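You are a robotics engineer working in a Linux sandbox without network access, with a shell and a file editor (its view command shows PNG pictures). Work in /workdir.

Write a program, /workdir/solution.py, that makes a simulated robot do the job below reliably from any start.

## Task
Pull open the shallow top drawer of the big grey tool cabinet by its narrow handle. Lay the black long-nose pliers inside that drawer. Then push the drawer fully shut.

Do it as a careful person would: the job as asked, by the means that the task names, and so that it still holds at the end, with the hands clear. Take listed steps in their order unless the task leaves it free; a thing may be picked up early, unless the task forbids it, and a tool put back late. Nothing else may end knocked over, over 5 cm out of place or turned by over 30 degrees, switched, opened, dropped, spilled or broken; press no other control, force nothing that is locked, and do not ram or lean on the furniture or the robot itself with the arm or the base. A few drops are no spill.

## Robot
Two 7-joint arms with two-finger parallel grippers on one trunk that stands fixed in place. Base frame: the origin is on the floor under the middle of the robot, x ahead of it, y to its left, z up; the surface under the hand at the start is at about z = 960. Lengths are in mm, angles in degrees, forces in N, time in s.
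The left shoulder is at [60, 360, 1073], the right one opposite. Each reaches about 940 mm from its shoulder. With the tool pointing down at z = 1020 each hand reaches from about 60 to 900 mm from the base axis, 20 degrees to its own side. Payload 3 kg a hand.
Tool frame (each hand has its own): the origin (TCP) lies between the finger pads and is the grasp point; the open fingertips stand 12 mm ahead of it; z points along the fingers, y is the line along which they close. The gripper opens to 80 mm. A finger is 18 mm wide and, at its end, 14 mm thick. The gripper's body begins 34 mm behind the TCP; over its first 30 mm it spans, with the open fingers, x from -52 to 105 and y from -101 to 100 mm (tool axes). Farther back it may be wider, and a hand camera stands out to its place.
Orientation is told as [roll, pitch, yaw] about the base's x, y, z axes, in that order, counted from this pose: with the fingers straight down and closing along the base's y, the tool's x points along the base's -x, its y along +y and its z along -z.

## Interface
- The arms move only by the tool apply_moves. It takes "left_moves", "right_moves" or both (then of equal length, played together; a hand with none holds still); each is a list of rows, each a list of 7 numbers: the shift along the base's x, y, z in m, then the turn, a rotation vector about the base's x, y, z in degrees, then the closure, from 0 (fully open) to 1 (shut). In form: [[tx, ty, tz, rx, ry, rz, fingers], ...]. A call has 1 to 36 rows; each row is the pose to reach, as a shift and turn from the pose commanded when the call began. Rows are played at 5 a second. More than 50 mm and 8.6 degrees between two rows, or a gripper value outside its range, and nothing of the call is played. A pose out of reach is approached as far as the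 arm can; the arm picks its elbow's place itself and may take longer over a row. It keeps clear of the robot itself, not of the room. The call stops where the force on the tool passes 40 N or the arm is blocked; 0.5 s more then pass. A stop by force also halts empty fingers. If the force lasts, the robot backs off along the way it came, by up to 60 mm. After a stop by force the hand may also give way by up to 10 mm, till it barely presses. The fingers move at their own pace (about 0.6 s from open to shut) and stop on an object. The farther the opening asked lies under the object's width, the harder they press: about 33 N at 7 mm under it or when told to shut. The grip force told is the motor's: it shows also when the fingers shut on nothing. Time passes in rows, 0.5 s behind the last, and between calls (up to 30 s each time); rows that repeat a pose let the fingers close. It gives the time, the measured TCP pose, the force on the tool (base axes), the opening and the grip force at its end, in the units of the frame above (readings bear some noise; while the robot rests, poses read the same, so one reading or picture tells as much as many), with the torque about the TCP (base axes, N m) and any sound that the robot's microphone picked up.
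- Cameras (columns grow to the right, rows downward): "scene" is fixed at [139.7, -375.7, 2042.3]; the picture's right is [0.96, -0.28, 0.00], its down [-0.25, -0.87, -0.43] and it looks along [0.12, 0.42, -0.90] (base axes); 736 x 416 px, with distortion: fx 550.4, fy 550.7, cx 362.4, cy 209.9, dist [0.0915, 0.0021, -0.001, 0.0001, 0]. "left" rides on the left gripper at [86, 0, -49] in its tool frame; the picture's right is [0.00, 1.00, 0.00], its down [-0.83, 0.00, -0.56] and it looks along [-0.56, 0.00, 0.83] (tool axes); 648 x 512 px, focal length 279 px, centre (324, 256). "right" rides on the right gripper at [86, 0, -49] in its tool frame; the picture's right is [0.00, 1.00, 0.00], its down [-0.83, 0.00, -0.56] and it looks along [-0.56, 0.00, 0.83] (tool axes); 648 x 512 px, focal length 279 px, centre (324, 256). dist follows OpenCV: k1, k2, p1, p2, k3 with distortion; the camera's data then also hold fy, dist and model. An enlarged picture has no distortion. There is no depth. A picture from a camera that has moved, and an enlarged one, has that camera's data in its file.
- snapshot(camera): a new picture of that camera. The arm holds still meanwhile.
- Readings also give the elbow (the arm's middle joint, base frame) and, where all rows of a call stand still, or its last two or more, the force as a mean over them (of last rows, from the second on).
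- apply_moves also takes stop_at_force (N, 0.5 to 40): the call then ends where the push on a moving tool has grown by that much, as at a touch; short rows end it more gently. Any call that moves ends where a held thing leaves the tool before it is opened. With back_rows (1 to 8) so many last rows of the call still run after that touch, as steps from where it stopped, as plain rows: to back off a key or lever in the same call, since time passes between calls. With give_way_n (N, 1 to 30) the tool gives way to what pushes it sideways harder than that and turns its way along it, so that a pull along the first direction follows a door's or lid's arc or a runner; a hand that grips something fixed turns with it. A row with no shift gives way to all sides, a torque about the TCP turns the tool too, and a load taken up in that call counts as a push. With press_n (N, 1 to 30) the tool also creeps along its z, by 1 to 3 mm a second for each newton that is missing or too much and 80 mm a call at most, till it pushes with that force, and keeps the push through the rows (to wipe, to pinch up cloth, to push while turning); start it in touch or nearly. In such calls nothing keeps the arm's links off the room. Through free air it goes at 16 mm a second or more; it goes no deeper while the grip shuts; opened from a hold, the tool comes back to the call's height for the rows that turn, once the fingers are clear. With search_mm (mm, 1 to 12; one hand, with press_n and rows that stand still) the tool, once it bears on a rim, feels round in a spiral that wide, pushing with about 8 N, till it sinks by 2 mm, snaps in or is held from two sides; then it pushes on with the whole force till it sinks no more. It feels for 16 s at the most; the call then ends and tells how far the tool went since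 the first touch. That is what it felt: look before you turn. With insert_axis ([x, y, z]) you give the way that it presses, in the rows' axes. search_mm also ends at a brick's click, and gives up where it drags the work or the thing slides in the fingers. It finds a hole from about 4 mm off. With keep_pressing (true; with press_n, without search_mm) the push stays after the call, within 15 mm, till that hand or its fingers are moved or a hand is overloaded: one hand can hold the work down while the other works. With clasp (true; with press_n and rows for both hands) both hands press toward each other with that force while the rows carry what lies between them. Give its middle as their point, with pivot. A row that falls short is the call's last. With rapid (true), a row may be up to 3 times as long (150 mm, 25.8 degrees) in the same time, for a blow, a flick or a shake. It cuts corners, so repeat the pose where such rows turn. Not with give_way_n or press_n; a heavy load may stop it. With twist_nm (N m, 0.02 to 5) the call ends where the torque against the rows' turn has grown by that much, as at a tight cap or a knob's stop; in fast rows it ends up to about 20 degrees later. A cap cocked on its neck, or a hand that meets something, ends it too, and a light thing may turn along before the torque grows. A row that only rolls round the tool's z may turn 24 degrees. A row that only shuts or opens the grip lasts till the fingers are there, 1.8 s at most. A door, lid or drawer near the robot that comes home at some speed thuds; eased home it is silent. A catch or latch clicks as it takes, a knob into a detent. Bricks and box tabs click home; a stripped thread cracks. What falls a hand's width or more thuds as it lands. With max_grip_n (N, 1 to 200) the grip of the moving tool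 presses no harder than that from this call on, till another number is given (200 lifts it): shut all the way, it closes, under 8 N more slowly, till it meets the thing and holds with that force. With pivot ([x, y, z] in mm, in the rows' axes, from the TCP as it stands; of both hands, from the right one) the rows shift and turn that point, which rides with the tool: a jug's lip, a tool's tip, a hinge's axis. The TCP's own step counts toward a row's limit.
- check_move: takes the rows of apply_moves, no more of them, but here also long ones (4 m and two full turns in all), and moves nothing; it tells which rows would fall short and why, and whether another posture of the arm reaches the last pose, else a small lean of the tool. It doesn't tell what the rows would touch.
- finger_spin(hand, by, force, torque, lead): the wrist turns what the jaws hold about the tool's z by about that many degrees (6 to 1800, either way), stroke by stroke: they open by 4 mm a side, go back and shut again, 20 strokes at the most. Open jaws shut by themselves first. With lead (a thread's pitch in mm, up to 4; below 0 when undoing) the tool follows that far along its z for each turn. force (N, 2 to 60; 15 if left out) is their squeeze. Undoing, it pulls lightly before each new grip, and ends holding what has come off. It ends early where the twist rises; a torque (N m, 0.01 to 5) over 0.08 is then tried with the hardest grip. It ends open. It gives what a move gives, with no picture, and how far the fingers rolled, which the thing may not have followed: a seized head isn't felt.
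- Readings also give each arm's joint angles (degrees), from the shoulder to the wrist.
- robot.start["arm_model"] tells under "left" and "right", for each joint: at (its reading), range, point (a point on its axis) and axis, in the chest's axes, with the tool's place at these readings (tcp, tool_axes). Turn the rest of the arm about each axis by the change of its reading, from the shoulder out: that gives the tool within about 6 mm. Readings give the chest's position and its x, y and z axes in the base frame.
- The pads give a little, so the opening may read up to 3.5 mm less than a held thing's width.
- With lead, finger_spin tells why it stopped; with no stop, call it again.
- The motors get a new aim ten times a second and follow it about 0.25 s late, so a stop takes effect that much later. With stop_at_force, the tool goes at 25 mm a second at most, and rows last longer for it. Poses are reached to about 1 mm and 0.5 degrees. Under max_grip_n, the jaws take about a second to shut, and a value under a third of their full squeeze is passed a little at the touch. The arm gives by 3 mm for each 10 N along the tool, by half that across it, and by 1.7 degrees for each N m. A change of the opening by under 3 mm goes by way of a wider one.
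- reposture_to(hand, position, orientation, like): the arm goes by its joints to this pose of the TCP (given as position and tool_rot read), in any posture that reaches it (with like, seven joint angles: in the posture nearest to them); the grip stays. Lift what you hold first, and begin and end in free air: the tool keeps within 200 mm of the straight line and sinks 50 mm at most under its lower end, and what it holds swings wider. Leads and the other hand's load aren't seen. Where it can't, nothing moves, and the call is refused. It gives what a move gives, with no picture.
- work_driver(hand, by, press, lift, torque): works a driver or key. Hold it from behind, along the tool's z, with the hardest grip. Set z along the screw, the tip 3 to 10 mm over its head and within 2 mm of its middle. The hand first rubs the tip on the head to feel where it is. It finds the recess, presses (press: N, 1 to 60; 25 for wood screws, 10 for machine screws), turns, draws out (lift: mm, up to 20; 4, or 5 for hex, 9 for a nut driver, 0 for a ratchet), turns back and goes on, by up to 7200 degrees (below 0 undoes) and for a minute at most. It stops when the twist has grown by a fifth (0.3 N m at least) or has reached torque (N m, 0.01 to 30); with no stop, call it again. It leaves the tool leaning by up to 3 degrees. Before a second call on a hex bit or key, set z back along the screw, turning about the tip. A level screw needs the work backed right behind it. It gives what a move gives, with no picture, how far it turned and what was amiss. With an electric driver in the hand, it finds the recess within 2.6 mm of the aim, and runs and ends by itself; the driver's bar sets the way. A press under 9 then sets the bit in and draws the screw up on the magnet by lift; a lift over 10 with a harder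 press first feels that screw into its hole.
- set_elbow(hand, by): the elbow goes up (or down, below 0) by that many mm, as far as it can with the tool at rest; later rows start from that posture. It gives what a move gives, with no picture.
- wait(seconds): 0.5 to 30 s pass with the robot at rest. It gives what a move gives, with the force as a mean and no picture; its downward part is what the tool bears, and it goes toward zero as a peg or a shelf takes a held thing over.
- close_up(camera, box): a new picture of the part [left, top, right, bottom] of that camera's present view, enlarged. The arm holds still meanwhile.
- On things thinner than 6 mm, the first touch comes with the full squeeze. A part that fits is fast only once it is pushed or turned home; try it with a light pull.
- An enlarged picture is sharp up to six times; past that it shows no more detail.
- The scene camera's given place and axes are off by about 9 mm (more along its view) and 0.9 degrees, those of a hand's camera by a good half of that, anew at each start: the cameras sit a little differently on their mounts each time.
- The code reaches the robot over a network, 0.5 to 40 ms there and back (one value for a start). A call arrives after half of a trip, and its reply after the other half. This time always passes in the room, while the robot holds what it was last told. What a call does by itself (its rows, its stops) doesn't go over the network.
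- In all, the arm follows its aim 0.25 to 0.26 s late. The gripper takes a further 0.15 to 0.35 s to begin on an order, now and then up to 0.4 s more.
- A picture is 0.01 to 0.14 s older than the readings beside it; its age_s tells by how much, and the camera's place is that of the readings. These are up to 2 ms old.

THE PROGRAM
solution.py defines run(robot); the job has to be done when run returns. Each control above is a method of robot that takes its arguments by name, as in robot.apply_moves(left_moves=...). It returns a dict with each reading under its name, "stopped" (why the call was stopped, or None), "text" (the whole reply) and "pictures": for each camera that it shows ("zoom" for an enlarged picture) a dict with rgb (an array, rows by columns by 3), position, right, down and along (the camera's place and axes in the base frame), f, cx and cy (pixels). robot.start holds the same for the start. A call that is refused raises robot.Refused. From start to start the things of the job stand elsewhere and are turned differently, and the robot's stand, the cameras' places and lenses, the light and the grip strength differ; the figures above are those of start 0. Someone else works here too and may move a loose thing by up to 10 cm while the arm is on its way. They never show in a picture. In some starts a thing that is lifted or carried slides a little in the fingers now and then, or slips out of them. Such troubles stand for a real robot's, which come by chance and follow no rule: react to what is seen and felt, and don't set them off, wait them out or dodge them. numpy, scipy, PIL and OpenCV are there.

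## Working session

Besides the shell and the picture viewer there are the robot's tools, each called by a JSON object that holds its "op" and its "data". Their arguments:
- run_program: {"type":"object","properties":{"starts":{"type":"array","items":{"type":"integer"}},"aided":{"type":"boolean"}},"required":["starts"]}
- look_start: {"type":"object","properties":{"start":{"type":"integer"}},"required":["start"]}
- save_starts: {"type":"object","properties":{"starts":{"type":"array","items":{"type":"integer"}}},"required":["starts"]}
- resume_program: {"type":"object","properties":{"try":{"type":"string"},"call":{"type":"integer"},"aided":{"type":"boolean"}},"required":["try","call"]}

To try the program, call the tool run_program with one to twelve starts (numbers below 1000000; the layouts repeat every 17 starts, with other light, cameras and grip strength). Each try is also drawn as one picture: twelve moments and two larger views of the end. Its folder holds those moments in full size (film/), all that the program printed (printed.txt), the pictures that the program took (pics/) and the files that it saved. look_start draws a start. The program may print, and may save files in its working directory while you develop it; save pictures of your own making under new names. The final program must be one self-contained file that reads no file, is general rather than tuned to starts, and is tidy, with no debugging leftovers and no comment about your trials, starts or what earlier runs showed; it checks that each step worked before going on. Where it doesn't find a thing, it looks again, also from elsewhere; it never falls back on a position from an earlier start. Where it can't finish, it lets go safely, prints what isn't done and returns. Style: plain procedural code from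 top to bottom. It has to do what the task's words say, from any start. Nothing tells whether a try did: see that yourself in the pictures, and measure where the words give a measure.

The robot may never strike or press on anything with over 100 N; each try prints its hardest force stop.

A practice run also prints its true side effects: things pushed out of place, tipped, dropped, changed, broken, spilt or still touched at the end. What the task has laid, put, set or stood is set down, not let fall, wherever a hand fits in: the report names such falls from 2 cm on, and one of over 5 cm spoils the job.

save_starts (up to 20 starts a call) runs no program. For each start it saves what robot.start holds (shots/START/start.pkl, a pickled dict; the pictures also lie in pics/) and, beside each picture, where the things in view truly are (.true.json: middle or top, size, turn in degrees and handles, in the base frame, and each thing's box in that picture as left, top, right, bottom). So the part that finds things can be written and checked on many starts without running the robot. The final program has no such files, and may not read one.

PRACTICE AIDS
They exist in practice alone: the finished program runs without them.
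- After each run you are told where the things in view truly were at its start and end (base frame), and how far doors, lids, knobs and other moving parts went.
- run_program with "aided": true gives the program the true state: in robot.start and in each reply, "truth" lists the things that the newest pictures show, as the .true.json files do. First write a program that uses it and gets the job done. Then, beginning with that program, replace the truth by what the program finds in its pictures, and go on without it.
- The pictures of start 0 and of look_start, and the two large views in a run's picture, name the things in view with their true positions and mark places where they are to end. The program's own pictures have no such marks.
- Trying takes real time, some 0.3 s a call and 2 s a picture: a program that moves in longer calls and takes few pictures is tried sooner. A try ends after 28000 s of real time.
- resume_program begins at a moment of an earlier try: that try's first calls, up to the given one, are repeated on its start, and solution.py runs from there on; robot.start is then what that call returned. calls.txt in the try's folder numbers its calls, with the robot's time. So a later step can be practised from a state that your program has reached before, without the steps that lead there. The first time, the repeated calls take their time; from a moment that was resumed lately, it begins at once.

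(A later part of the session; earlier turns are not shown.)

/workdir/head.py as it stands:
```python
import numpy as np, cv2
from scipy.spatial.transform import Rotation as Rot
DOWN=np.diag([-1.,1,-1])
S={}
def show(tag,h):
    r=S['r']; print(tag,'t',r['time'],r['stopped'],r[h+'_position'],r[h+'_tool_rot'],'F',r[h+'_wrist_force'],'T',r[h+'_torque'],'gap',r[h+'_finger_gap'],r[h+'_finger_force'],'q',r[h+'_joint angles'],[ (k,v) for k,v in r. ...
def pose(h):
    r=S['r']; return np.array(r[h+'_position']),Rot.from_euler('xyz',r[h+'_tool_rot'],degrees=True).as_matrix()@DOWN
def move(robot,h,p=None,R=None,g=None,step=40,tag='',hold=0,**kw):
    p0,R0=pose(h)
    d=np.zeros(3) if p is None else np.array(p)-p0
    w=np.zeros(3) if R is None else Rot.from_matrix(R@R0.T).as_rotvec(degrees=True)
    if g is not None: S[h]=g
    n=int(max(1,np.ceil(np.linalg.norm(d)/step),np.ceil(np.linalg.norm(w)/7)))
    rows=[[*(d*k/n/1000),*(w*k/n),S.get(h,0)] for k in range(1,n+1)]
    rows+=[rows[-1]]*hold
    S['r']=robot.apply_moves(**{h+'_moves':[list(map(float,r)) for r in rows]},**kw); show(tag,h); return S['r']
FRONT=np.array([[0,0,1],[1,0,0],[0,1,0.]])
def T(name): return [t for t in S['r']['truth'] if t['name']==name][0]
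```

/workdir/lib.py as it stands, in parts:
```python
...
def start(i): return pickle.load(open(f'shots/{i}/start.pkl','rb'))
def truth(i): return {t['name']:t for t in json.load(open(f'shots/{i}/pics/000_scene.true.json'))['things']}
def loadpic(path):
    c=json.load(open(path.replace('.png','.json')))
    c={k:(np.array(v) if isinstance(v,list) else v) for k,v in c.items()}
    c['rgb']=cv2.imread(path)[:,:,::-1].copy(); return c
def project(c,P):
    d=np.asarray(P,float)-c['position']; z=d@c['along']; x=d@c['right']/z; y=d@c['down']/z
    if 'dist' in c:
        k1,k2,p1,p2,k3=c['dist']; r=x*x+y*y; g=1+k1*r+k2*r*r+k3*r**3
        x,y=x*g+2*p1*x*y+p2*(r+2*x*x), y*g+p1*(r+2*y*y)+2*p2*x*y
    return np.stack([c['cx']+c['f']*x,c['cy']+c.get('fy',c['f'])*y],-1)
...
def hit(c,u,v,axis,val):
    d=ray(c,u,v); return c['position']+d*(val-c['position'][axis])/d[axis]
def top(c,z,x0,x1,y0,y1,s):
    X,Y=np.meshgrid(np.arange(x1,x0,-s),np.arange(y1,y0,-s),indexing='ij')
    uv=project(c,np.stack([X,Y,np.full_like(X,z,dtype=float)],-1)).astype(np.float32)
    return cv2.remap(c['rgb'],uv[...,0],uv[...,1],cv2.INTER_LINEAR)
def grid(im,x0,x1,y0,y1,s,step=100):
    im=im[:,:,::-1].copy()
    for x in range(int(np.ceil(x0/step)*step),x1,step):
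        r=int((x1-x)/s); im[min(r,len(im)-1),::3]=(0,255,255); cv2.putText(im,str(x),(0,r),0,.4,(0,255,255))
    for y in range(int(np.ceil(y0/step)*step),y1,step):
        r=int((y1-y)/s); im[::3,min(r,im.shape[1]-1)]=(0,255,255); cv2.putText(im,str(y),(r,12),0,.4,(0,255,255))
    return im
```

{"op": "run_program", "data": {"starts": [0,2,11], "aided": true}}

```text
start 0: the program ran to its end; ended at 32 s after 21 calls; force stops 0; side effects: none; picture: runs/005_start0/film.png
truly, at the start (base frame, mm): top tool cabinet drawer middle [601.0, -130.0, 872.0], slid to 0.0 (shut 0.0, open 375.0); long-nose pliers middle [592.0, 161.0, 966.0], turned -180.0 degrees; pliers handle middle [601.0, 139.0, 966.0], turned to -0.0 degrees (shut 0.0, open 30.0); hand brush middle [560.0, -68.0, 999.0], turned -90.0 degrees; dustpan middle [760.0, -118.0, 992.0], turned -90.0 degrees; second tool cabinet drawer middle [601.0, -130.0, 779.0], slid to 0.0 (shut 0.0, open 375.0); pinion gear middle [806.0, 387.0, 912.0], turned 83.0 degrees
truly, at the end (base frame, mm): top tool cabinet drawer middle [346.0, -130.0, 872.0], slid to 255.6 (shut 0.0, open 375.0); long-nose pliers middle [592.0, 161.0, 966.0], turned -180.0 degrees; top tool cabinet drawer inside top [435.0, -130.0, 852.0], turned -90.0 degrees; pliers handle middle [601.0, 139.0, 966.0], turned to -0.0 degrees (shut 0.0, open 30.0); hand brush middle [560.0, -68.0, 999.0], turned -90.0 degrees; nut driver middle [385.0, 40.0, 867.0], turned 0.0 degrees; pinion gear middle [806.0, 387.0, 912.0], turned 83.0 degrees; dustpan middle [760.0, -118.0, 992.0], turned -90.0 degrees; pinion gear middle [803.0, 412.0, 912.0], turned -9.0 degrees; pinion gear middle [837.0, 413.0, 912.0],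 turned -113.0 degrees; top right small parts cabinet drawer middle [850.0, 413.0, 925.0], slid to 0.0 (shut 0.0, open 117.0); pinion gear middle [808.0, 443.0, 912.0], turned 115.0 degrees; pinion gear middle [838.0, 445.0, 912.0], turned 85.0 degrees
truly, parts that move: top tool cabinet drawer slides from 0 (shut) to 375 (open) mm: 0 at the start, 0 to 255.6 on the way, 255.6 at the end; pliers handle turns from 0 (shut) to 30 (open) degrees: -0 at the start, -0 to -0 on the way, -0 at the end; second tool cabinet drawer slides from 0 (shut) to 375 (open) mm: 0 at the start, 0 to 0 on the way, 0 at the end; third tool cabinet drawer slides from 0 (shut) to 375 (open) mm: 0 at the start, 0 to 0 on the way, 0 at the end; fourth tool cabinet drawer slides from 0 (shut) to 375 (open) mm: 0 at the start, 0 to 0 on the way, 0 at the end; top right small parts cabinet drawer slides from 0 (shut) to 117 (open) mm: 0 at the start, 0 to 0 on the way, 0 at the end
park t 2.3 None [399.8, -359.9, 1350.0] [0.0, -0.1, 0.0] F [0.2, -0.5, 0.5] T [0.04, -0.01, -0.05] gap 80.0 0.1 q [1.8, -32.6, -1.1, 108.6, -0.6, 104.0, 0.8] []
survey t 4.2 None [397.7, 50.5, 1348.3] [0.1, -0.1, 0.0] F [0.3, 0.9, -0.1] T [-0.03, 0.02, 0.01] gap 79.9 0.1 q [16.2, -14.1, 21.4, 91.6, 5.0, 101.5, 38.0] []
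turn t 8.4 None [349.2, -89.6, 1122.5] [90.1, 0.0, -89.8] F [-0.4, -0.9, 1.0] T [0.02, 0.02, 0.02] gap 64.0 0.0 q [17.2, -6.6, 59.4, 137.5, -95.5, 76.6, 45.4] []
pre t 10.2 None [378.8, -119.2, 916.3] [90.0, 0.0, -90.1] F [0.9, -0.6, 0.0] T [0.02, 0.02, -0.02] gap 64.0 0.0 q [31.0, 39.3, 46.5, 128.8, -119.7, 105.9, 59.1] []
in t 13.2 None [441.6, -120.8, 915.0] [89.9, 0.0, -90.1] F [-0.4, -0.5, 0.5] T [0.0, 0.01, -0.01] gap 64.0 0.0 q [28.3, 39.6, 42.1, 124.9, -125.1, 99.6, 57.2] []
grip t 14.9 None [441.2, -120.7, 915.9] [90.0, 0.0, -90.1] F [-1.6, -1.0, 2.8] T [-0.11, -0.42, 0.21] gap 23.8 33.1 q [28.3, 39.5, 42.1, 124.9, -125.1, 99.7, 57.2] []
pull t 16.5 None [425.2, -120.8, 916.2] [90.1, 0.0, -90.0] F [7.4, -3.6, 1.6] T [0.08, -0.09, 0.35] gap 23.8 33.2 q [29.5, 39.2, 42.8, 125.9, -123.4, 101.3, 57.8] []
pull t 20.2 None [185.7, -120.5, 916.0] [90.1, 0.0, -89.6] F [4.4, -0.3, 2.6] T [-0.01, -0.35, 0.26] gap 23.8 33.6 q [50.8, 43.4, 52.4, 127.7, -99.1, 122.3, 66.4] []
255.6
open t 21.7 None [185.6, -120.5, 915.9] [90.1, 0.0, -89.6] F [-0.2, -0.2, -0.3] T [0.01, -0.01, 0.0] gap 63.8 0.0 q [50.8, 43.4, 52.4, 127.7, -99.1, 122.2, 66.4] []
back t 22.6 None [153.4, -121.2, 914.9] [89.6, 0.1, -89.7] F [-0.6, 0.2, 0.0] T [-0.01, 0.02, 0.02] gap 63.8 0.0 q [54.3, 44.8, 53.2, 126.0, -96.2, 124.3, 67.3] []
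up t 24.7 None [175.3, -61.0, 1105.7] [89.7, 0.1, -89.9] F [-1.2, 0.6, -0.2] T [0.0, -0.02, 0.0] gap 63.8 0.0 q [-2.0, 17.9, 109.8, 142.1, -87.2, 114.7, 49.3] []
down t 28.8 None [372.1, -44.9, 1150.3] [0.1, 0.0, 0.0] F [-0.7, -0.8, 0.3] T [0.04, -0.04, 0.02] gap 79.9 0.1 q [-29.7, 59.2, 113.2, 112.5, -52.7, 96.8, 91.6] []
down t 30.0 None [373.3, 20.6, 1080.4] [-0.2, 20.1, 0.0] F [0.0, -0.3, 0.4] T [0.02, 0.01, -0.01] gap 79.9 0.1 q [-38.3, 72.1, 108.8, 119.3, -44.8, 97.6, 88.1] []
pl t 31.9 None [590.5, 162.3, 1130.4] [0.2, 15.2, 0.1] F [0.5, 1.0, -1.8] T [0.02, -0.05, 0.01] gap 79.9 0.0 q [-40.8, 68.4, 106.1, 89.0, -54.5, 113.9, 58.9] []
255.6

start 2: the program ran to its end; ended at 28 s after 18 calls; force stops 0; side effects: none; picture: runs/005_start2/film.png
truly, at the start (base frame, mm): top tool cabinet drawer middle [751.0, -480.0, 872.0], slid to 0.0 (shut 0.0, open 375.0); long-nose pliers middle [916.0, -246.0, 966.0], turned 170.0 degrees; hand brush middle [710.0, -588.0, 999.0], turned -90.0 degrees
truly, at the end (base frame, mm): top tool cabinet drawer middle [464.0, -480.0, 872.0], slid to 286.9 (shut 0.0, open 375.0); long-nose pliers middle [916.0, -246.0, 966.0], turned 170.0 degrees; top tool cabinet drawer inside top [554.0, -480.0, 852.0], turned -90.0 degrees; nut driver middle [504.0, -310.0, 867.0], turned 0.0 degrees; cross screwdriver middle [504.0, -480.0, 867.0], turned 0.0 degrees
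truly, parts that move: top tool cabinet drawer slides from 0 (shut) to 375 (open) mm: 0 at the start, 0 to 286.9 on the way, 286.9 at the end; parts scale tare button slides from 0 (shut) to 2 (open) mm: -0 at the start, -0 to -0 on the way, -0 at the end; second tool cabinet drawer slides from 0 (shut) to 375 (open) mm: 0 at the start, 0 to 0 on the way, 0 at the end; pliers handle turns from 0 (shut) to 30 (open) degrees: -0 at the start, -0 to -0 on the way, -0 at the end; third tool cabinet drawer slides from 0 (shut) to 375 (open) mm: 0 at the start, 0 to 0 on the way, 0 at the end; fourth tool cabinet drawer slides from 0 (shut) to 375 (open) mm: 0 at the start, 0 to 0 on the way, 0 at the end
park t 1.8 None [399.6, -359.1, 1350.8] [-0.2, -0.1, -0.1] F [0.0, -0.2, -0.2] T [0.04, -0.03, 0.02] gap 80.1 0.0 q [-17.7, -33.5, 10.8, 108.3, 6.0, 104.5, -7.0] []
survey t 3.5 None [400.1, 49.6, 1349.5] [-0.2, 0.1, -0.1] F [-0.5, -0.4, 0.2] T [0.01, 0.0, 0.03] gap 80.2 0.0 q [39.0, -12.5, 2.7, 91.0, 0.8, 101.4, 41.7] []
turn t 8.0 None [496.2, -193.7, 1121.0] [90.2, -0.1, -111.9] F [0.2, 0.4, -0.3] T [-0.02, 0.02, -0.02] gap 64.0 0.0 q [43.0, 13.0, 16.3, 116.0, -131.4, 53.2, 51.2] []
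pre t 9.7 None [530.3, -225.3, 915.9] [90.1, 0.2, -112.2] F [-0.4, 0.2, 0.2] T [0.03, 0.01, 0.02] gap 64.0 0.0 q [47.7, 40.9, 12.0, 104.9, -142.0, 66.1, 62.7] []
in t 12.7 None [589.0, -224.2, 915.4] [89.9, 0.2, -112.2] F [0.0, -0.4, -0.1] T [0.06, -0.01, 0.03] gap 64.0 0.0 q [44.8, 45.1, 10.2, 96.4, -145.3, 60.1, 62.5] []
grip t 14.6 None [589.3, -224.7, 915.8] [90.1, -0.1, -111.8] F [-0.4, 0.4, 2.6] T [0.01, 0.03, -0.02] gap 24.0 41.1 q [44.9, 45.2, 10.3, 96.2, -144.8, 60.4, 62.5] []
pull t 16.1 None [573.3, -224.6, 916.0] [90.1, 0.0, -111.5] F [9.3, -1.8, 0.2] T [-0.01, 0.13, -0.37] gap 23.9 40.5 q [45.7, 43.9, 10.7, 98.7, -143.7, 62.3, 62.3] []
pull t 20.2 None [302.3, -224.5, 916.0] [90.1, 0.0, -111.1] F [5.3, 0.6, 2.1] T [0.01, -0.04, -0.45] gap 24.3 41.9 q [60.9, 33.1, 22.6, 123.1, -122.8, 86.5, 61.8] []
286.9
open t 21.7 None [302.3, -224.4, 915.9] [90.0, 0.0, -111.1] F [0.1, 0.6, -0.1] T [0.0, 0.0, 0.0] gap 63.9 0.0 q [60.9, 33.1, 22.6, 123.1, -122.8, 86.5, 61.8] []
back t 22.4 None [269.2, -223.6, 915.3] [90.0, 0.0, -111.1] F [0.6, 0.3, -0.5] T [0.02, -0.02, 0.0] gap 63.9 0.0 q [63.2, 33.2, 24.4, 124.0, -119.9, 89.3, 61.7] []
up t 24.1 None [291.7, -163.7, 1106.2] [89.6, -0.1, -111.2] F [-0.3, -0.2, 0.8] T [0.01, 0.0, -0.03] gap 63.9 0.2 q [55.2, -2.0, 26.0, 137.4, -111.7, 68.6, 50.0] []
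down t 27.4 None [435.9, -264.0, 1138.3] [21.2, -19.1, -27.2] F [0.5, -0.4, 0.1] T [0.01, -0.01, -0.01] gap 79.8 0.2 q [50.1, 35.3, 25.6, 63.7, -42.7, 87.3, 51.7] []
down t 28.1 None [436.3, -263.8, 1138.3] [21.3, -19.2, -27.3] F [0.5, 0.3, 0.5] T [-0.03, 0.02, 0.01] gap 79.8 0.1 q [50.1, 35.3, 25.6, 63.9, -42.8, 87.2, 51.7] []
286.9

start 11: the program ran to its end; ended at 31 s after 21 calls; force stops 0; side effects: none; picture: runs/005_start11/film.png
truly, at the start (base frame, mm): top tool cabinet drawer middle [701.0, -130.0, 872.0], slid to 0.0 (shut 0.0, open 375.0); long-nose pliers middle [681.0, 59.0, 966.0], turned 74.0 degrees; hand brush middle [660.0, -212.0, 999.0], turned -90.0 degrees; pliers handle middle [658.0, 57.0, 966.0], turned to -0.0 degrees (shut 0.0, open 30.0); dustpan middle [860.0, -262.0, 992.0], turned -90.0 degrees
truly, at the end (base frame, mm): top tool cabinet drawer middle [413.0, -130.0, 872.0], slid to 288.3 (shut 0.0, open 375.0); long-nose pliers middle [681.0, 59.0, 966.0], turned 74.0 degrees; top tool cabinet drawer inside top [503.0, -130.0, 852.0], turned -90.0 degrees; pliers handle middle [658.0, 57.0, 966.0], turned to -0.0 degrees (shut 0.0, open 30.0); hand brush middle [660.0, -212.0, 999.0], turned -90.0 degrees; nut driver middle [453.0, 40.0, 867.0], turned 0.0 degrees; cross screwdriver middle [453.0, -130.0, 867.0], turned 0.0 degrees; dustpan middle [860.0, -262.0, 992.0], turned -90.0 degrees
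truly, parts that move: top tool cabinet drawer slides from 0 (shut) to 375 (open) mm: 0 at the start, 0 to 288.3 on the way, 288.3 at the end; pliers handle turns from 0 (shut) to 30 (open) degrees: -0 at the start, -0 to -0 on the way, -0 at the end; second tool cabinet drawer slides from 0 (shut) to 375 (open) mm: 0 at the start, 0 to 0 on the way, 0 at the end; third tool cabinet drawer slides from 0 (shut) to 375 (open) mm: 0 at the start, 0 to 0 on the way, 0 at the end; fourth tool cabinet drawer slides from 0 (shut) to 375 (open) mm: 0 at the start, 0 to 0 on the way, 0 at the end
park t 2.0 None [400.6, -360.5, 1349.2] [0.0, -0.2, 0.0] F [-0.7, 0.4, -0.5] T [0.03, 0.02, -0.02] gap 79.9 0.0 q [-0.6, -32.7, 0.3, 108.7, 0.2, 103.8, -0.3] []
survey t 3.7 None [400.0, 51.6, 1349.3] [0.1, -0.1, 0.0] F [1.0, 0.8, -0.6] T [0.02, 0.01, -0.01] gap 80.0 0.1 q [22.9, -13.3, 15.9, 91.3, 3.5, 101.5, 39.1] []
turn t 7.8 None [446.1, -92.2, 1120.7] [90.1, -0.2, -89.9] F [0.1, -0.3, 0.6] T [-0.01, 0.03, -0.01] gap 64.0 0.1 q [27.2, 2.5, 38.6, 131.2, -108.2, 73.7, 45.6] []
pre t 9.7 None [479.5, -118.9, 915.9] [89.8, 0.3, -89.9] F [0.1, -0.7, 0.6] T [0.03, -0.04, -0.02] gap 64.0 0.0 q [34.8, 36.5, 31.2, 121.5, -123.7, 91.4, 58.4] []
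in t 12.7 None [539.9, -120.6, 915.9] [90.0, -0.1, -89.9] F [-0.3, 0.0, 0.3] T [-0.04, 0.01, 0.02] gap 64.0 0.0 q [32.7, 39.2, 27.8, 115.0, -128.3, 86.0, 56.9] []
grip t 14.6 None [539.7, -120.7, 915.8] [89.9, -0.1, -89.9] F [-1.1, -0.2, 0.7] T [0.05, 0.0, 0.0] gap 24.0 34.1 q [32.7, 39.2, 27.8, 115.0, -128.2, 86.0, 56.8] []
pull t 16.1 None [524.3, -120.8, 915.9] [90.1, 0.0, -89.9] F [7.0, -2.9, -0.7] T [0.14, 0.06, -0.13] gap 24.1 34.0 q [33.5, 38.4, 28.3, 116.7, -127.1, 87.5, 57.4] []
pull t 20.2 None [251.2, -120.6, 916.3] [90.2, 0.0, -89.7] F [1.4, -0.1, 0.1] T [0.09, -0.35, 0.24] gap 24.1 34.0 q [52.0, 35.6, 41.6, 129.5, -100.9, 110.4, 65.3] []
288.3
open t 21.5 None [249.8, -121.4, 916.0] [90.2, 0.0, -89.7] F [-0.4, -0.1, 0.1] T [0.04, -0.01, 0.04] gap 64.0 0.1 q [52.2, 35.7, 41.7, 129.3, -100.8, 110.5, 65.3] []
back t 22.2 None [220.4, -121.3, 916.5] [90.1, 0.0, -89.7] F [0.1, -0.3, 0.0] T [0.0, -0.01, -0.01] gap 64.0 0.0 q [54.9, 36.5, 43.0, 128.8, -97.8, 112.9, 66.0] []
up t 23.7 None [238.8, -61.3, 1106.9] [90.1, 0.1, -89.7] F [0.4, 0.2, 0.3] T [-0.01, -0.02, -0.01] gap 64.0 0.1 q [42.7, -11.5, 50.0, 144.6, -82.3, 85.3, 46.5] []
down t 27.8 None [440.1, -44.9, 1149.0] [-0.2, -0.1, 0.2] F [0.1, -0.1, 0.4] T [0.05, 0.02, 0.01] gap 79.8 0.0 q [26.1, -1.3, 20.4, 108.5, 0.5, 72.6, 46.6] []
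down t 28.9 None [438.8, 19.9, 1080.1] [0.1, 20.0, 0.1] F [-0.4, -0.4, 0.4] T [0.05, -0.01, -0.03] gap 79.8 0.0 q [21.6, 2.7, 16.0, 112.1, 11.5, 81.6, 34.5] []
pl t 30.9 None [681.7, 59.5, 1129.5] [0.0, 15.3, -0.2] F [0.1, -0.4, -0.2] T [0.01, -0.05, -0.03] gap 79.8 0.0 q [19.0, 43.3, 10.1, 44.0, 0.0, 106.9, 26.9] []
288.3
```

```bash
cd /workdir; ls runs/005_start11/pics/*.png | xargs -n1 basename | tr '\n' ' '; python3 -c "
from lib import *
import glob
a=[]
for s,hx,op in ((0,438,255.6),(11,538,288.3)):
    f=sorted(glob.glob(f'runs/005_start{s}/pics/*_left.png'))
    c=loadpic(f[-3]); 
    if s==11: raw=c['rgb'][:,:,::-1]
    x0=int(hx-op)
    a.append(grid(cv2.convertScaleAbs(top(c,852,x0-50,x0+462,-450,250,1.25),alpha=1.8),x0-50,x0+462,-450,250,1.25))
z=[cv2.imread(glob.glob(f'runs/005_start{s}/pics/*_zoom.png')[0]) for s in (0,11)]
a=np.hstack(a); b=np.hstack([raw]+z); b=cv2.resize(b,(a.shape[1]+200,int(b.shape[0]*(a.shape[1]+200)/b.shape[1])),interpolation=cv2.INTER_AREA)
cv2.imwrite('pics/a.png',np.vstack([np.pad(a,((0,0),(0,200),(0,0))),b]))"
```

```text
000_left.png 000_right.png 000_scene.png 003_left.png 004_right.png 008_left.png 020_left.png 022_left.png 024_left.png 025_zoom.png 
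```

View /workdir/pics/a.png

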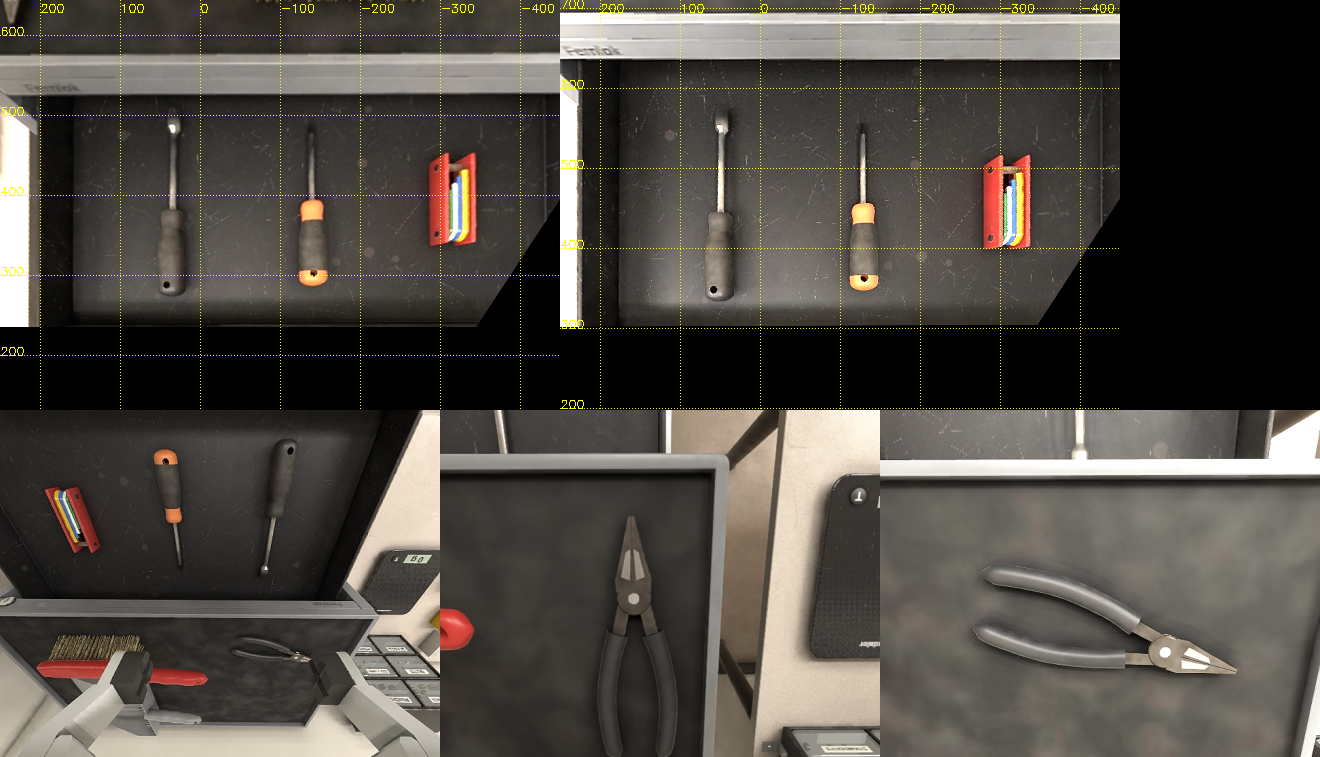

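```bash
cd /workdir; python3 -c "
from lib import *
c=loadpic('runs/005_start11/pics/025_zoom.png')
def pv(c,o,yaw,z,s=.2):
    u=np.array([np.cos(yaw),np.sin(yaw)]);v=np.array([-u[1],u[0]])
    A,B=np.meshgrid(np.arange(-130,70,s),np.arange(40,-40,-s))
    P=np.dstack([o[0]+A*u[0]+B*v[0],o[1]+A*u[1]+B*v[1],A*0+z]); uv=project(c,P).astype(np.float32)
    im=cv2.remap(c['rgb'],uv[...,0],uv[...,1],1)[:,:,::-1].copy()
    for a in range(-130,70,10):
        r=int((a+130)/s); im[::4,r]=(0,255,255); cv2.putText(im,str(a),(r,12),0,.4,(0,255,255))
    for b in range(-30,40,10):
        r=int((40-b)/s); im[r,::4]=(0,255,255); cv2.putText(im,str(b),(0,r),0,.4,(0,255,255))
    return im
k=648/440
riv=hit(c,(1165-880)*k,(652-410)*k,2,970); tip=hit(c,(1237-880)*k,(671-410)*k,2,966)
print(riv,tip); yaw=np.arctan2(*(tip-riv)[1::-1]); print(np.degrees(yaw))
a=pv(c,riv,yaw,967)
acc=0;w=0
for i in range(17):
    hx,yc,_=truth(i)['top tool cabinet drawer']['handles'][0]
    for h in ('left','right'):
        c=dict(start(i)['pictures'][h]); m=np.zeros_like(c['rgb']); m[:335]=1; m[:440,235:415]=1
        im=top(c,968,int(hx)-40,int(hx)+560,int(yc)-500,int(yc)+500,1).astype(float); c['rgb']=m
        m=top(c,968,int(hx)-40,int(hx)+560,int(yc)-500,int(yc)+500,1); acc=acc+im*m; w=w+m.astype(float)
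av=(acc/np.maximum(w,1)); g=av.mean(2)
print('x',[(560-r,int(g[r,250:700].mean())) for r in list(range(50,100,3))+list(range(500,545,3))])
print('y',[(500-r,int(g[300:480,r].mean())) for r in list(range(140,185,3))+list(range(820,865,3))])
cv2.imwrite('pics/a.png',np.vstack([a,cv2.resize(grid(av.astype(np.uint8),-40,560,-500,500,1),None,fx=1,fy=.6)]))"
```

```text
[683.50816222 103.9427159  970.        ] [698.63640634 155.17215969 966.        ]
73.54793461424855
x [(510, 113), (507, 112), (504, 110), (501, 104), (498, 100), (495, 97), (492, 96), (489, 95), (486, 91), (483, 88), (480, 80), (477, 76), (474, 71), (471, 67), (468, 65), (465, 62), (462, 59), (60, 40), (57, 40), (54, 39), (51, 38), (48, 36), (45, 37), (42, 57), (39, 81), (36, 92), (33, 105), (30, 108), (27, 108), (24, 107), (21, 112), (18, 113)]
y [(360, 84), (357, 86), (354, 88), (351, 89), (348, 89), (345, 92), (342, 93), (339, 97), (336, 90), (333, 85), (330, 70), (327, 56), (324, 37), (321, 27), (318, 29), (-320, 32), (-323, 38), (-326, 50), (-329, 69), (-332, 87), (-335, 97), (-338, 105), (-341, 113), (-344, 123), (-347, 122), (-350, 115), (-353, 106), (-356, 98), (-359, 97), (-362, 99)]
```

View /workdir/pics/a.png

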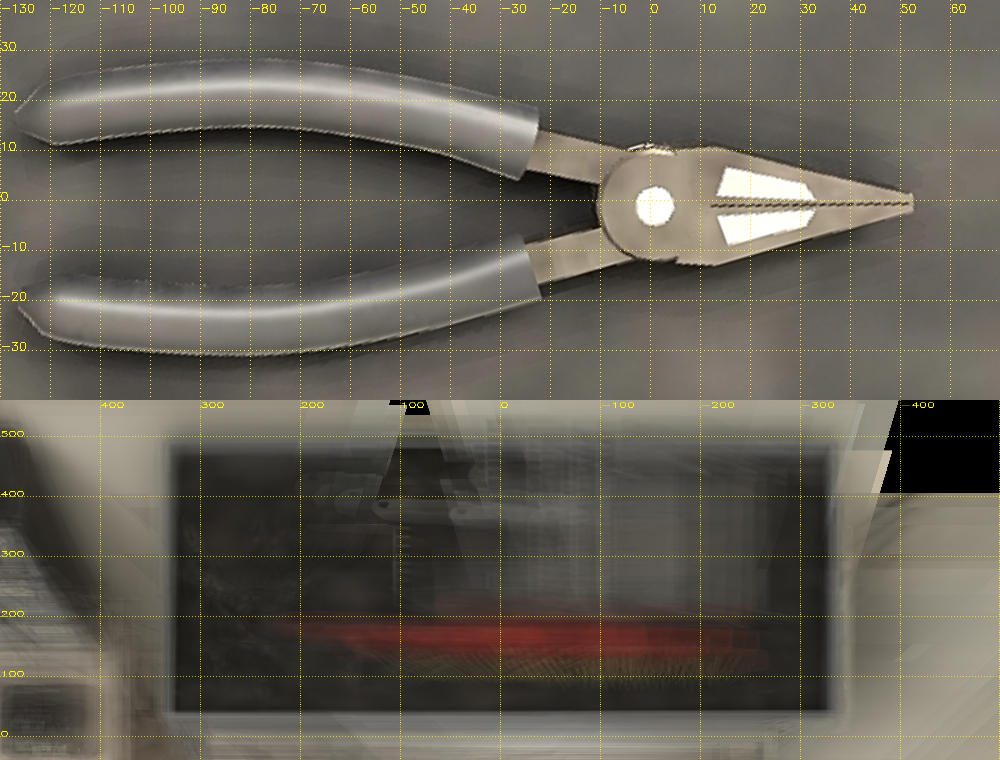

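```bash
cd /workdir
python3 -c "
from lib import *
a=[]
for i,h in ((1,'left'),(15,'right')):
    im=start(i)['pictures'][h]['rgb'][330:512,0:260,::-1]
    im=cv2.resize(cv2.convertScaleAbs(im,alpha=1.3),None,fx=3,fy=3,interpolation=cv2.INTER_CUBIC)
    for u in range(0,260,20): im[::6,u*3+1]=(0,255,255); cv2.putText(im,str(u),(u*3,12),0,.4,(0,0,255))
    for v in range(340,512,20): im[(v-330)*3+1,::6]=(0,255,255); cv2.putText(im,str(v),(0,(v-330)*3),0,.4,(0,0,255))
    a.append(im)
cv2.imwrite('pics/a.png',np.hstack(a))"
```

```text
(no output)
```

View /workdir/pics/a.png

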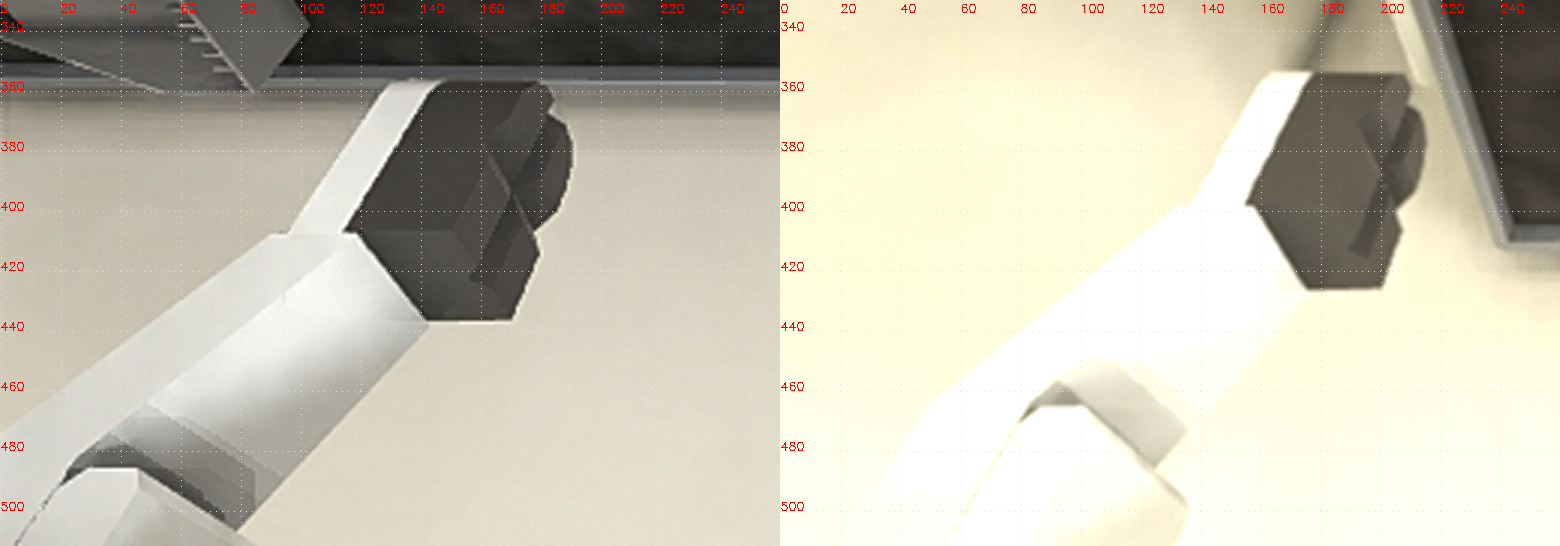

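```bash
cd /workdir; cat head.py > solution.py; cat >> solution.py <<'E'
def E(*a): return Rot.from_euler('xyz',a,degrees=True).as_matrix()
def show(tag,h):
    r=S['r']
    if tag: print(tag,bool(r['stopped']),r[h+'_position'],r[h+'_tool_rot'],'F',r[h+'_wrist_force'],'T',r[h+'_torque'],'gap',r[h+'_finger_gap'],'reach' in r['text'])
def run(robot):
    S['r']=robot.start; h='left'
    move(robot,'right',[400,-360,1350])
    if robot.start['left_position'][0]<500:
        for t in (0,20,25,30):
            move(robot,h,[780,120,1080],E(0,-t,0)@DOWN,.5); move(robot,h,[780,120,1030],E(0,-t,0)@DOWN)
            move(robot,h,[780,120,955],stop_at_force=3,step=10,tag=f'cam side {t}')
            move(robot,h,[780,120,1080])
        move(robot,h,[700,120,1120],E(0,0,-90)@DOWN);move(robot,h,[700,120,1120],E(0,0,-178)@DOWN)
        for t in (0,30,40,50,60):
            R=E(0,-t,0)@E(0,0,-178)@DOWN
            move(robot,h,[760 if t==0 else 830,120,1080],R); move(robot,h,[760 if t==0 else 830,120,1030],R)
            move(robot,h,[760 if t==0 else 830,120,955],stop_at_force=3,step=10,tag=f'back side {t}')
            move(robot,h,[760,120,1080])
        return
    for s in (-35,-55,-80,0,-105):
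        move(robot,h,[640,100,1150],DOWN,0); S['r']=robot.snapshot(camera=h)
        pv=np.array(T('pliers handle')['pivot']); yaw=T('long-nose pliers')['yaw']; u=np.array([np.cos(np.radians(yaw)),np.sin(np.radians(yaw)),0])
        p=pv+s*u; R=E(0,0,yaw-180)@DOWN
        move(robot,h,[*p[:2],1010],R,0); move(robot,h,[*p[:2],985],R,0)
        move(robot,h,[*p[:2],960],stop_at_force=3,step=5,tag='touch')
        z=pose(h)[0][2]
        move(robot,h,[*p[:2],z+1.5]); move(robot,h,g=1,hold=2,tag='grip')
        move(robot,h,[*p[:2],1050]); move(robot,h,[p[0]-80,p[1],1050]); move(robot,h,[*p[:2],1050])
        S['r']=robot.wait(seconds=2); show(f'held {s}',h)
        S['r']=robot.snapshot(camera=h); print({k:v for k,v in T('long-nose pliers').items() if k in('centre','yaw','tilt','foot_top_z')},T('pliers handle')['now'])
        move(robot,h,[*p[:2],1010]); move(robot,h,[*p[:2],960],stop_at_force=3,step=5,tag='down')
        move(robot,h,g=0); move(robot,h,[*p[:2],1050])
E
```

```text
(no output)
```

{"op": "run_program", "data": {"starts": [4,8], "aided": true}}

```text
start 4: the program ran to its end; ended at 70 s after 39 calls; force stops 1, the hardest at 40 N; side effects: none; picture: runs/006_start4/film.png
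truly, at the start (base frame, mm): top tool cabinet drawer middle [751.0, -80.0, 872.0], slid to 0.0 (shut 0.0, open 375.0); long-nose pliers middle [950.0, 165.0, 966.0], turned -169.0 degrees; hand brush middle [710.0, -173.0, 999.0], turned -90.0 degrees; dustpan middle [910.0, -223.0, 992.0], turned -90.0 degrees; second tool cabinet drawer middle [751.0, -80.0, 779.0], slid to 0.0 (shut 0.0, open 375.0)
truly, at the end (base frame, mm): top tool cabinet drawer middle [751.0, -80.0, 872.0], slid to 0.0 (shut 0.0, open 375.0); long-nose pliers middle [910.0, 198.0, 966.0], turned -151.0 degrees; pliers handle middle [930.0, 174.0, 966.0], turned to 10.7 degrees (shut 0.0, open 30.0); hand brush middle [710.0, -173.0, 999.0], turned -90.0 degrees; second tool cabinet drawer middle [751.0, -80.0, 779.0], slid to 0.0 (shut 0.0, open 375.0); pinion gear middle [956.0, 437.0, 912.0], turned 83.0 degrees; pinion gear middle [983.0, 433.0, 912.0], turned -37.0 degrees; dustpan middle [910.0, -223.0, 992.0], turned -90.0 degrees; third tool cabinet drawer middle [751.0, -80.0, 685.0], slid to 0.0 (shut 0.0, open 375.0); top right small parts cabinet drawer middle [1000.0, 463.0, 925.0], slid to 0.0 (shut 0.0, open 117.0)
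truly, parts that move: top tool cabinet drawer slides from 0 (shut) to 375 (open) mm: 0 at the start, 0 to 0 on the way, 0 at the end; second tool cabinet drawer slides from 0 (shut) to 375 (open) mm: 0 at the start, 0 to 0 on the way, 0 at the end; pliers handle turns from 0 (shut) to 30 (open) degrees: -0 at the start, -0 to 10.9 on the way, 10.7 at the end; top right small parts cabinet drawer slides from 0 (shut) to 117 (open) mm: 0 at the start, 0 to 0 on the way, 0 at the end; third tool cabinet drawer slides from 0 (shut) to 375 (open) mm: 0 at the start, 0 to 0 on the way, 0 at the end; middle right small parts cabinet drawer slides from 0 (shut) to 117 (open) mm: 0 at the start, 0 to 0 on the way, 0 at the end; parts scale tare button slides from 0 (shut) to 2 (open) mm: -0 at the start, -0 to -0 on the way, -0 at the end; fourth tool cabinet drawer slides from 0 (shut) to 375 (open) mm: 0 at the start, 0 to 0 on the way, 0 at the end
cam side 0 True [781.9, 119.4, 972.3] [0.0, 0.0, 0.0] F [0.0, 0.1, 0.1] T [0.0, 0.02, -0.01] gap 39.9 False
cam side 20 True [780.6, 118.9, 974.5] [0.1, -20.3, 0.0] F [-0.6, 0.7, 1.0] T [-0.06, -0.03, 0.03] gap 39.9 False
cam side 25 True [779.9, 119.5, 975.1] [0.2, -24.9, -0.1] F [0.5, -0.4, 1.1] T [-0.03, 0.0, 0.0] gap 39.9 False
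cam side 30 True [778.6, 118.4, 975.0] [0.0, -30.1, 0.0] F [-3.2, 1.0, 2.6] T [0.07, 0.09, 0.1] gap 39.9 False
back side 0 True [761.6, 121.9, 972.3] [0.0, 0.0, -177.8] F [0.1, 0.4, 1.1] T [-0.02, 0.01, -0.01] gap 39.9 False
back side 30 True [826.6, 120.0, 976.9] [1.2, 30.0, -177.7] F [0.0, -0.4, 0.8] T [0.0, -0.03, 0.01] gap 39.9 False
back side 40 True [828.9, 121.4, 978.0] [1.6, 39.9, -177.4] F [-0.8, -0.3, 1.0] T [0.0, 0.02, 0.03] gap 39.9 False
back side 50 True [831.4, 120.3, 980.3] [2.4, 50.0, -177.1] F [-1.0, -0.1, 1.1] T [0.0, -0.01, 0.0] gap 40.2 False
back side 60 True [828.4, 121.3, 983.0] [3.4, 59.9, -176.2] F [-0.1, 0.1, -1.0] T [0.0, 0.02, 0.01] gap 40.2 False

start 8: the program crashed; ended at 4 s after 3 calls; force stops 0; side effects: none; picture: runs/006_start8/film.png
truly, at the start (base frame, mm): top tool cabinet drawer middle [601.0, -130.0, 872.0], slid to 0.0 (shut 0.0, open 375.0); long-nose pliers middle [703.0, 104.0, 966.0], turned 147.0 degrees; hand brush middle [560.0, -164.0, 999.0], turned -90.0 degrees; dustpan middle [760.0, -214.0, 992.0], turned -90.0 degrees; pliers handle middle [698.0, 80.0, 966.0], turned to -0.0 degrees (shut 0.0, open 30.0); second tool cabinet drawer middle [601.0, -130.0, 779.0], slid to 0.0 (shut 0.0, open 375.0)
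truly, at the end (base frame, mm): top tool cabinet drawer middle [601.0, -130.0, 872.0], slid to 0.0 (shut 0.0, open 375.0); long-nose pliers middle [703.0, 104.0, 966.0], turned 147.0 degrees; pliers handle middle [698.0, 80.0, 966.0], turned to -0.0 degrees (shut 0.0, open 30.0); hand brush middle [560.0, -164.0, 999.0], turned -90.0 degrees; pinion gear middle [806.0, 387.0, 912.0], turned 83.0 degrees; dustpan middle [760.0, -214.0, 992.0], turned -90.0 degrees; pinion gear middle [803.0, 412.0, 912.0], turned -9.0 degrees; top right small parts cabinet drawer middle [850.0, 413.0, 925.0], slid to 0.0 (shut 0.0, open 117.0); second tool cabinet drawer middle [601.0, -130.0, 779.0], slid to 0.0 (shut 0.0, open 375.0); pinion gear middle [808.0, 443.0, 912.0], turned 115.0 degrees
truly, parts that move: top tool cabinet drawer slides from 0 (shut) to 375 (open) mm: 0 at the start, 0 to 0 on the way, 0 at the end; pliers handle turns from 0 (shut) to 30 (open) degrees: -0 at the start, -0 to -0 on the way, -0 at the end; second tool cabinet drawer slides from 0 (shut) to 375 (open) mm: 0 at the start, 0 to 0 on the way, 0 at the end; top right small parts cabinet drawer slides from 0 (shut) to 117 (open) mm: 0 at the start, 0 to 0 on the way, 0 at the end
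Traceback (most recent call last):
  File "solution.py", line 43, in run
    move(robot,h,[*p[:2],1010],R,0); move(robot,h,[*p[:2],985],R,0)
    ~~~~^^^^^^^^^^^^^^^^^^^^^^^^^^^
  File "solution.py", line 10, in move
    p0,R0=pose(h)
          ~~~~^^^
  File "solution.py", line 8, in pose
    r=S['r']; return np.array(r[h+'_position']),Rot.from_euler('xyz',r[h+'_tool_rot'],degrees=True).as_matrix()@DOWN
                              ~^^^^^^^^^^^^^^^
KeyError: 'left_position'
```

```bash
cd /workdir; python3 -c "
import cv2,glob,numpy as np
f=sorted(glob.glob('runs/006_start4/film/*.png')); print([x.split('/')[-1] for x in f])
ims=[cv2.resize(cv2.imread(x)[100:416,300:736],None,fx=.7,fy=.7,interpolation=cv2.INTER_AREA) for x in f]
cv2.imwrite('pics/a.png',np.vstack([np.hstack(ims[i:i+4]) for i in (0,4,8)]))"; awk '{printf "%s:%s ",$1,$2}' runs/006_start4/calls.txt
sed -i "s/S\['r'\]=robot.snapshot(camera=h)/S['r']['truth']=robot.snapshot(camera=h)['truth']/g" solution.py
```

```text
['00_0s.png', '01_5s.png', '02_12s.png', '03_17s.png', '04_23s.png', '05_29s.png', '06_43s.png', '07_49s.png', '08_56s.png', '09_62s.png', '10_68s.png', '11_70s.png']
1:2.4 2:5.5 3:7.1 4:10.5 5:11.6 6:12.7 7:13.6 8:16.7 9:17.9 10:18.8 11:19.7 12:22.7 13:23.9 14:24.6 15:25.5 16:28.6 17:29.7 18:33.0 19:36.1 20:37.8 21:39.4 22:42.7 23:43.8 24:45.5 25:46.4 26:49.5 27:50.9 28:52.0 29:52.9 30:56.0 31:57.3 32:58.3 33:59.2 34:62.2 35:63.6 36:64.6 37:65.5 38:68.2 39:69.5 
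```

View /workdir/pics/a.png

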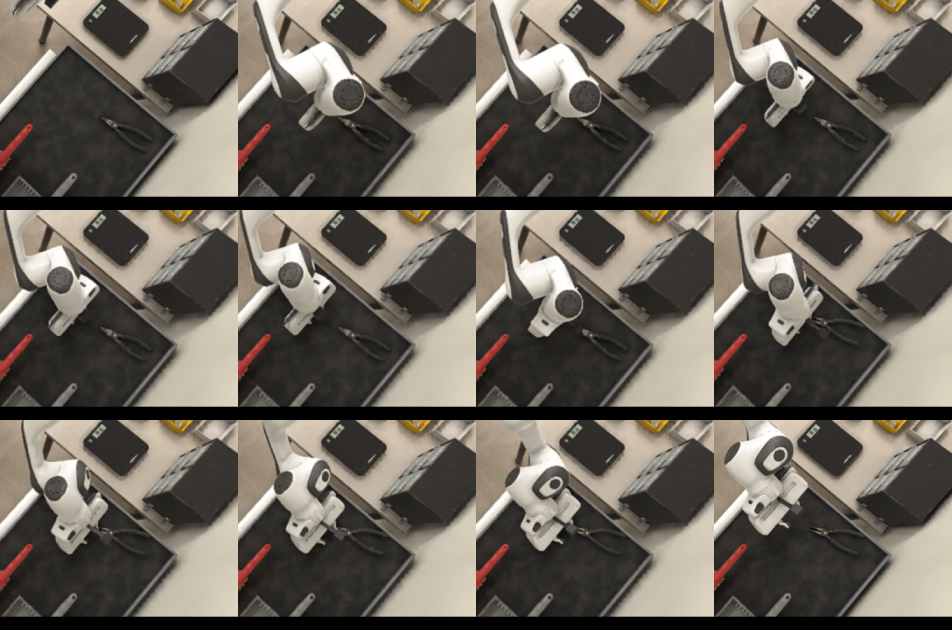

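{"op": "run_program", "data": {"starts": [8], "aided": true}}

```text
start 8: the program ran to its end; ended at 104 s after 81 calls; force stops 0; side effects: hand brush tipped; hand brush was pushed out of place; picture: runs/007_start8/film.png
truly, at the start (base frame, mm): top tool cabinet drawer middle [601.0, -130.0, 872.0], slid to 0.0 (shut 0.0, open 375.0); long-nose pliers middle [703.0, 104.0, 966.0], turned 147.0 degrees; hand brush middle [560.0, -164.0, 999.0], turned -90.0 degrees; dustpan middle [760.0, -214.0, 992.0], turned -90.0 degrees; pliers handle middle [698.0, 80.0, 966.0], turned to -0.0 degrees (shut 0.0, open 30.0); second tool cabinet drawer middle [601.0, -130.0, 779.0], slid to 0.0 (shut 0.0, open 375.0)
truly, at the end (base frame, mm): top tool cabinet drawer middle [601.0, -130.0, 872.0], slid to 0.0 (shut 0.0, open 375.0); long-nose pliers middle [654.0, 23.0, 966.0], turned 153.0 degrees; pliers handle middle [652.0, -1.0, 966.0], turned to -0.0 degrees (shut 0.0, open 30.0); hand brush middle [576.0, -167.0, 978.0], turned -73.0 degrees; dustpan middle [761.0, -215.0, 992.0], turned -90.0 degrees; second tool cabinet drawer middle [601.0, -130.0, 779.0], slid to 0.0 (shut 0.0, open 375.0); third tool cabinet drawer middle [601.0, -130.0, 685.0], slid to 0.0 (shut 0.0, open 375.0)
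truly, parts that move: top tool cabinet drawer slides from 0 (shut) to 375 (open) mm: 0 at the start, 0 to 0 on the way, 0 at the end; pliers handle turns from 0 (shut) to 30 (open) degrees: -0 at the start, -0 to -0 on the way, -0 at the end; second tool cabinet drawer slides from 0 (shut) to 375 (open) mm: 0 at the start, 0 to 0 on the way, 0 at the end; top right small parts cabinet drawer slides from 0 (shut) to 117 (open) mm: 0 at the start, 0 to 0 on the way, 0 at the end; middle right small parts cabinet drawer slides from 0 (shut) to 117 (open) mm: 0 at the start, 0 to 0 on the way, 0 at the end; bottom right small parts cabinet drawer slides from 0 (shut) to 117 (open) mm: 0 at the start, 0 to 0 on the way, 0 at the end; third tool cabinet drawer slides from 0 (shut) to 375 (open) mm: 0 at the start, 0 to 0 on the way, 0 at the end
 0.0, -33.0] F [-0.8, -0.3, 0.3] T [0.02, -0.01, -0.01] gap 47.5 False
held -35 False [695.0, 98.6, 1049.4] [0.0, 0.1, -32.9] F [0.1, 0.7, -2.1] T [0.03, 0.0, 0.0] gap 47.0 False
{'centre': [703.0, 104.0, 1042.0], 'yaw': 147.0, 'tilt': 1, 'foot_top_z': [1034.0, 1050.0]} -0.0
down True [696.0, 97.8, 973.9] [0.0, 0.0, -33.0] F [-0.1, -1.2, 0.3] T [0.02, -0.03, 0.02] gap 47.0 False
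touch True [714.7, 87.2, 972.4] [-0.1, -0.1, -32.7] F [0.1, 0.3, 0.0] T [0.05, 0.0, 0.03] gap 80.2 False
grip False [713.9, 85.8, 973.4] [-0.1, -0.1, -32.7] F [0.2, -0.4, -0.3] T [0.02, -0.03, 0.01] gap 54.4 False
held -55 False [714.6, 88.1, 1050.6] [-0.2, -0.1, -32.7] F [-0.4, 0.4, -2.1] T [-0.01, 0.02, 0.0] gap 53.7 False
{'centre': [712.0, 100.0, 1024.0], 'yaw': 147.0, 'tilt': 44, 'foot_top_z': [958.0, 1090.0]} -0.0
down True [714.0, 87.5, 976.4] [-0.1, -0.1, -32.7] F [0.0, 0.3, -0.5] T [0.01, -0.03, 0.01] gap 53.5 False
touch True [736.9, 70.6, 972.5] [0.0, -0.4, -33.8] F [-0.4, 0.2, 0.4] T [-0.03, 0.01, 0.01] gap 79.5 False
grip False [737.4, 72.3, 974.4] [0.1, -0.5, -33.8] F [-0.3, 0.3, 0.2] T [-0.01, 0.01, 0.0] gap 0.1 False
held -80 False [736.4, 70.8, 1050.2] [0.1, -0.5, -33.8] F [0.4, 0.3, -0.3] T [0.0, 0.02, 0.0] gap 0.1 False
{'centre': [656.0, 22.0, 966.0], 'yaw': 153.0, 'tilt': 0, 'foot_top_z': [959.0, 973.0]} -0.0
down True [737.2, 71.1, 972.5] [0.1, -0.4, -33.9] F [-0.7, 0.0, 0.1] T [0.0, -0.04, -0.01] gap 0.1 False
touch True [618.6, 31.1, 972.4] [0.0, -0.2, -26.8] F [-0.3, 0.3, 0.0] T [0.03, -0.02, 0.05] gap 79.9 False
grip False [617.3, 30.9, 973.7] [-0.1, -0.2, -26.9] F [-0.2, -0.3, -0.2] T [0.02, -0.01, 0.01] gap 22.9 False
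held 0 False [618.7, 30.7, 1049.9] [-0.1, -0.1, -26.9] F [-1.0, 0.4, -2.0] T [0.06, 0.07, 0.0] gap 22.8 False
{'centre': [657.0, 21.0, 1042.0], 'yaw': 153.0, 'tilt': 2, 'foot_top_z': [1033.0, 1051.0]} -0.0
down True [618.6, 31.9, 973.5] [0.0, -0.5, -26.8] F [0.1, -0.4, -0.1] T [0.02, 0.02, -0.01] gap 22.8 False
touch True [712.3, -17.1, 972.8] [-0.2, -0.2, -27.2] F [0.4, -0.4, 1.4] T [-0.06, -0.05, -0.02] gap 79.7 False
grip False [713.3, -16.8, 973.9] [-0.1, 0.0, -27.2] F [-0.2, -0.7, 0.1] T [-0.01, 0.01, -0.01] gap 56.2 False
held -105 False [712.4, -15.5, 1050.5] [-0.1, -0.1, -27.2] F [0.5, 0.7, -1.0] T [0.0, 0.01, -0.01] gap 56.1 False
{'centre': [662.0, 20.0, 1010.0], 'yaw': 153.0, 'tilt': 32, 'foot_top_z': [958.0, 1062.0]} -0.0
down True [713.4, -17.2, 973.6] [-0.1, 0.0, -27.2] F [-0.6, -0.6, -0.2] T [0.02, -0.03, 0.0] gap 55.1 False
```

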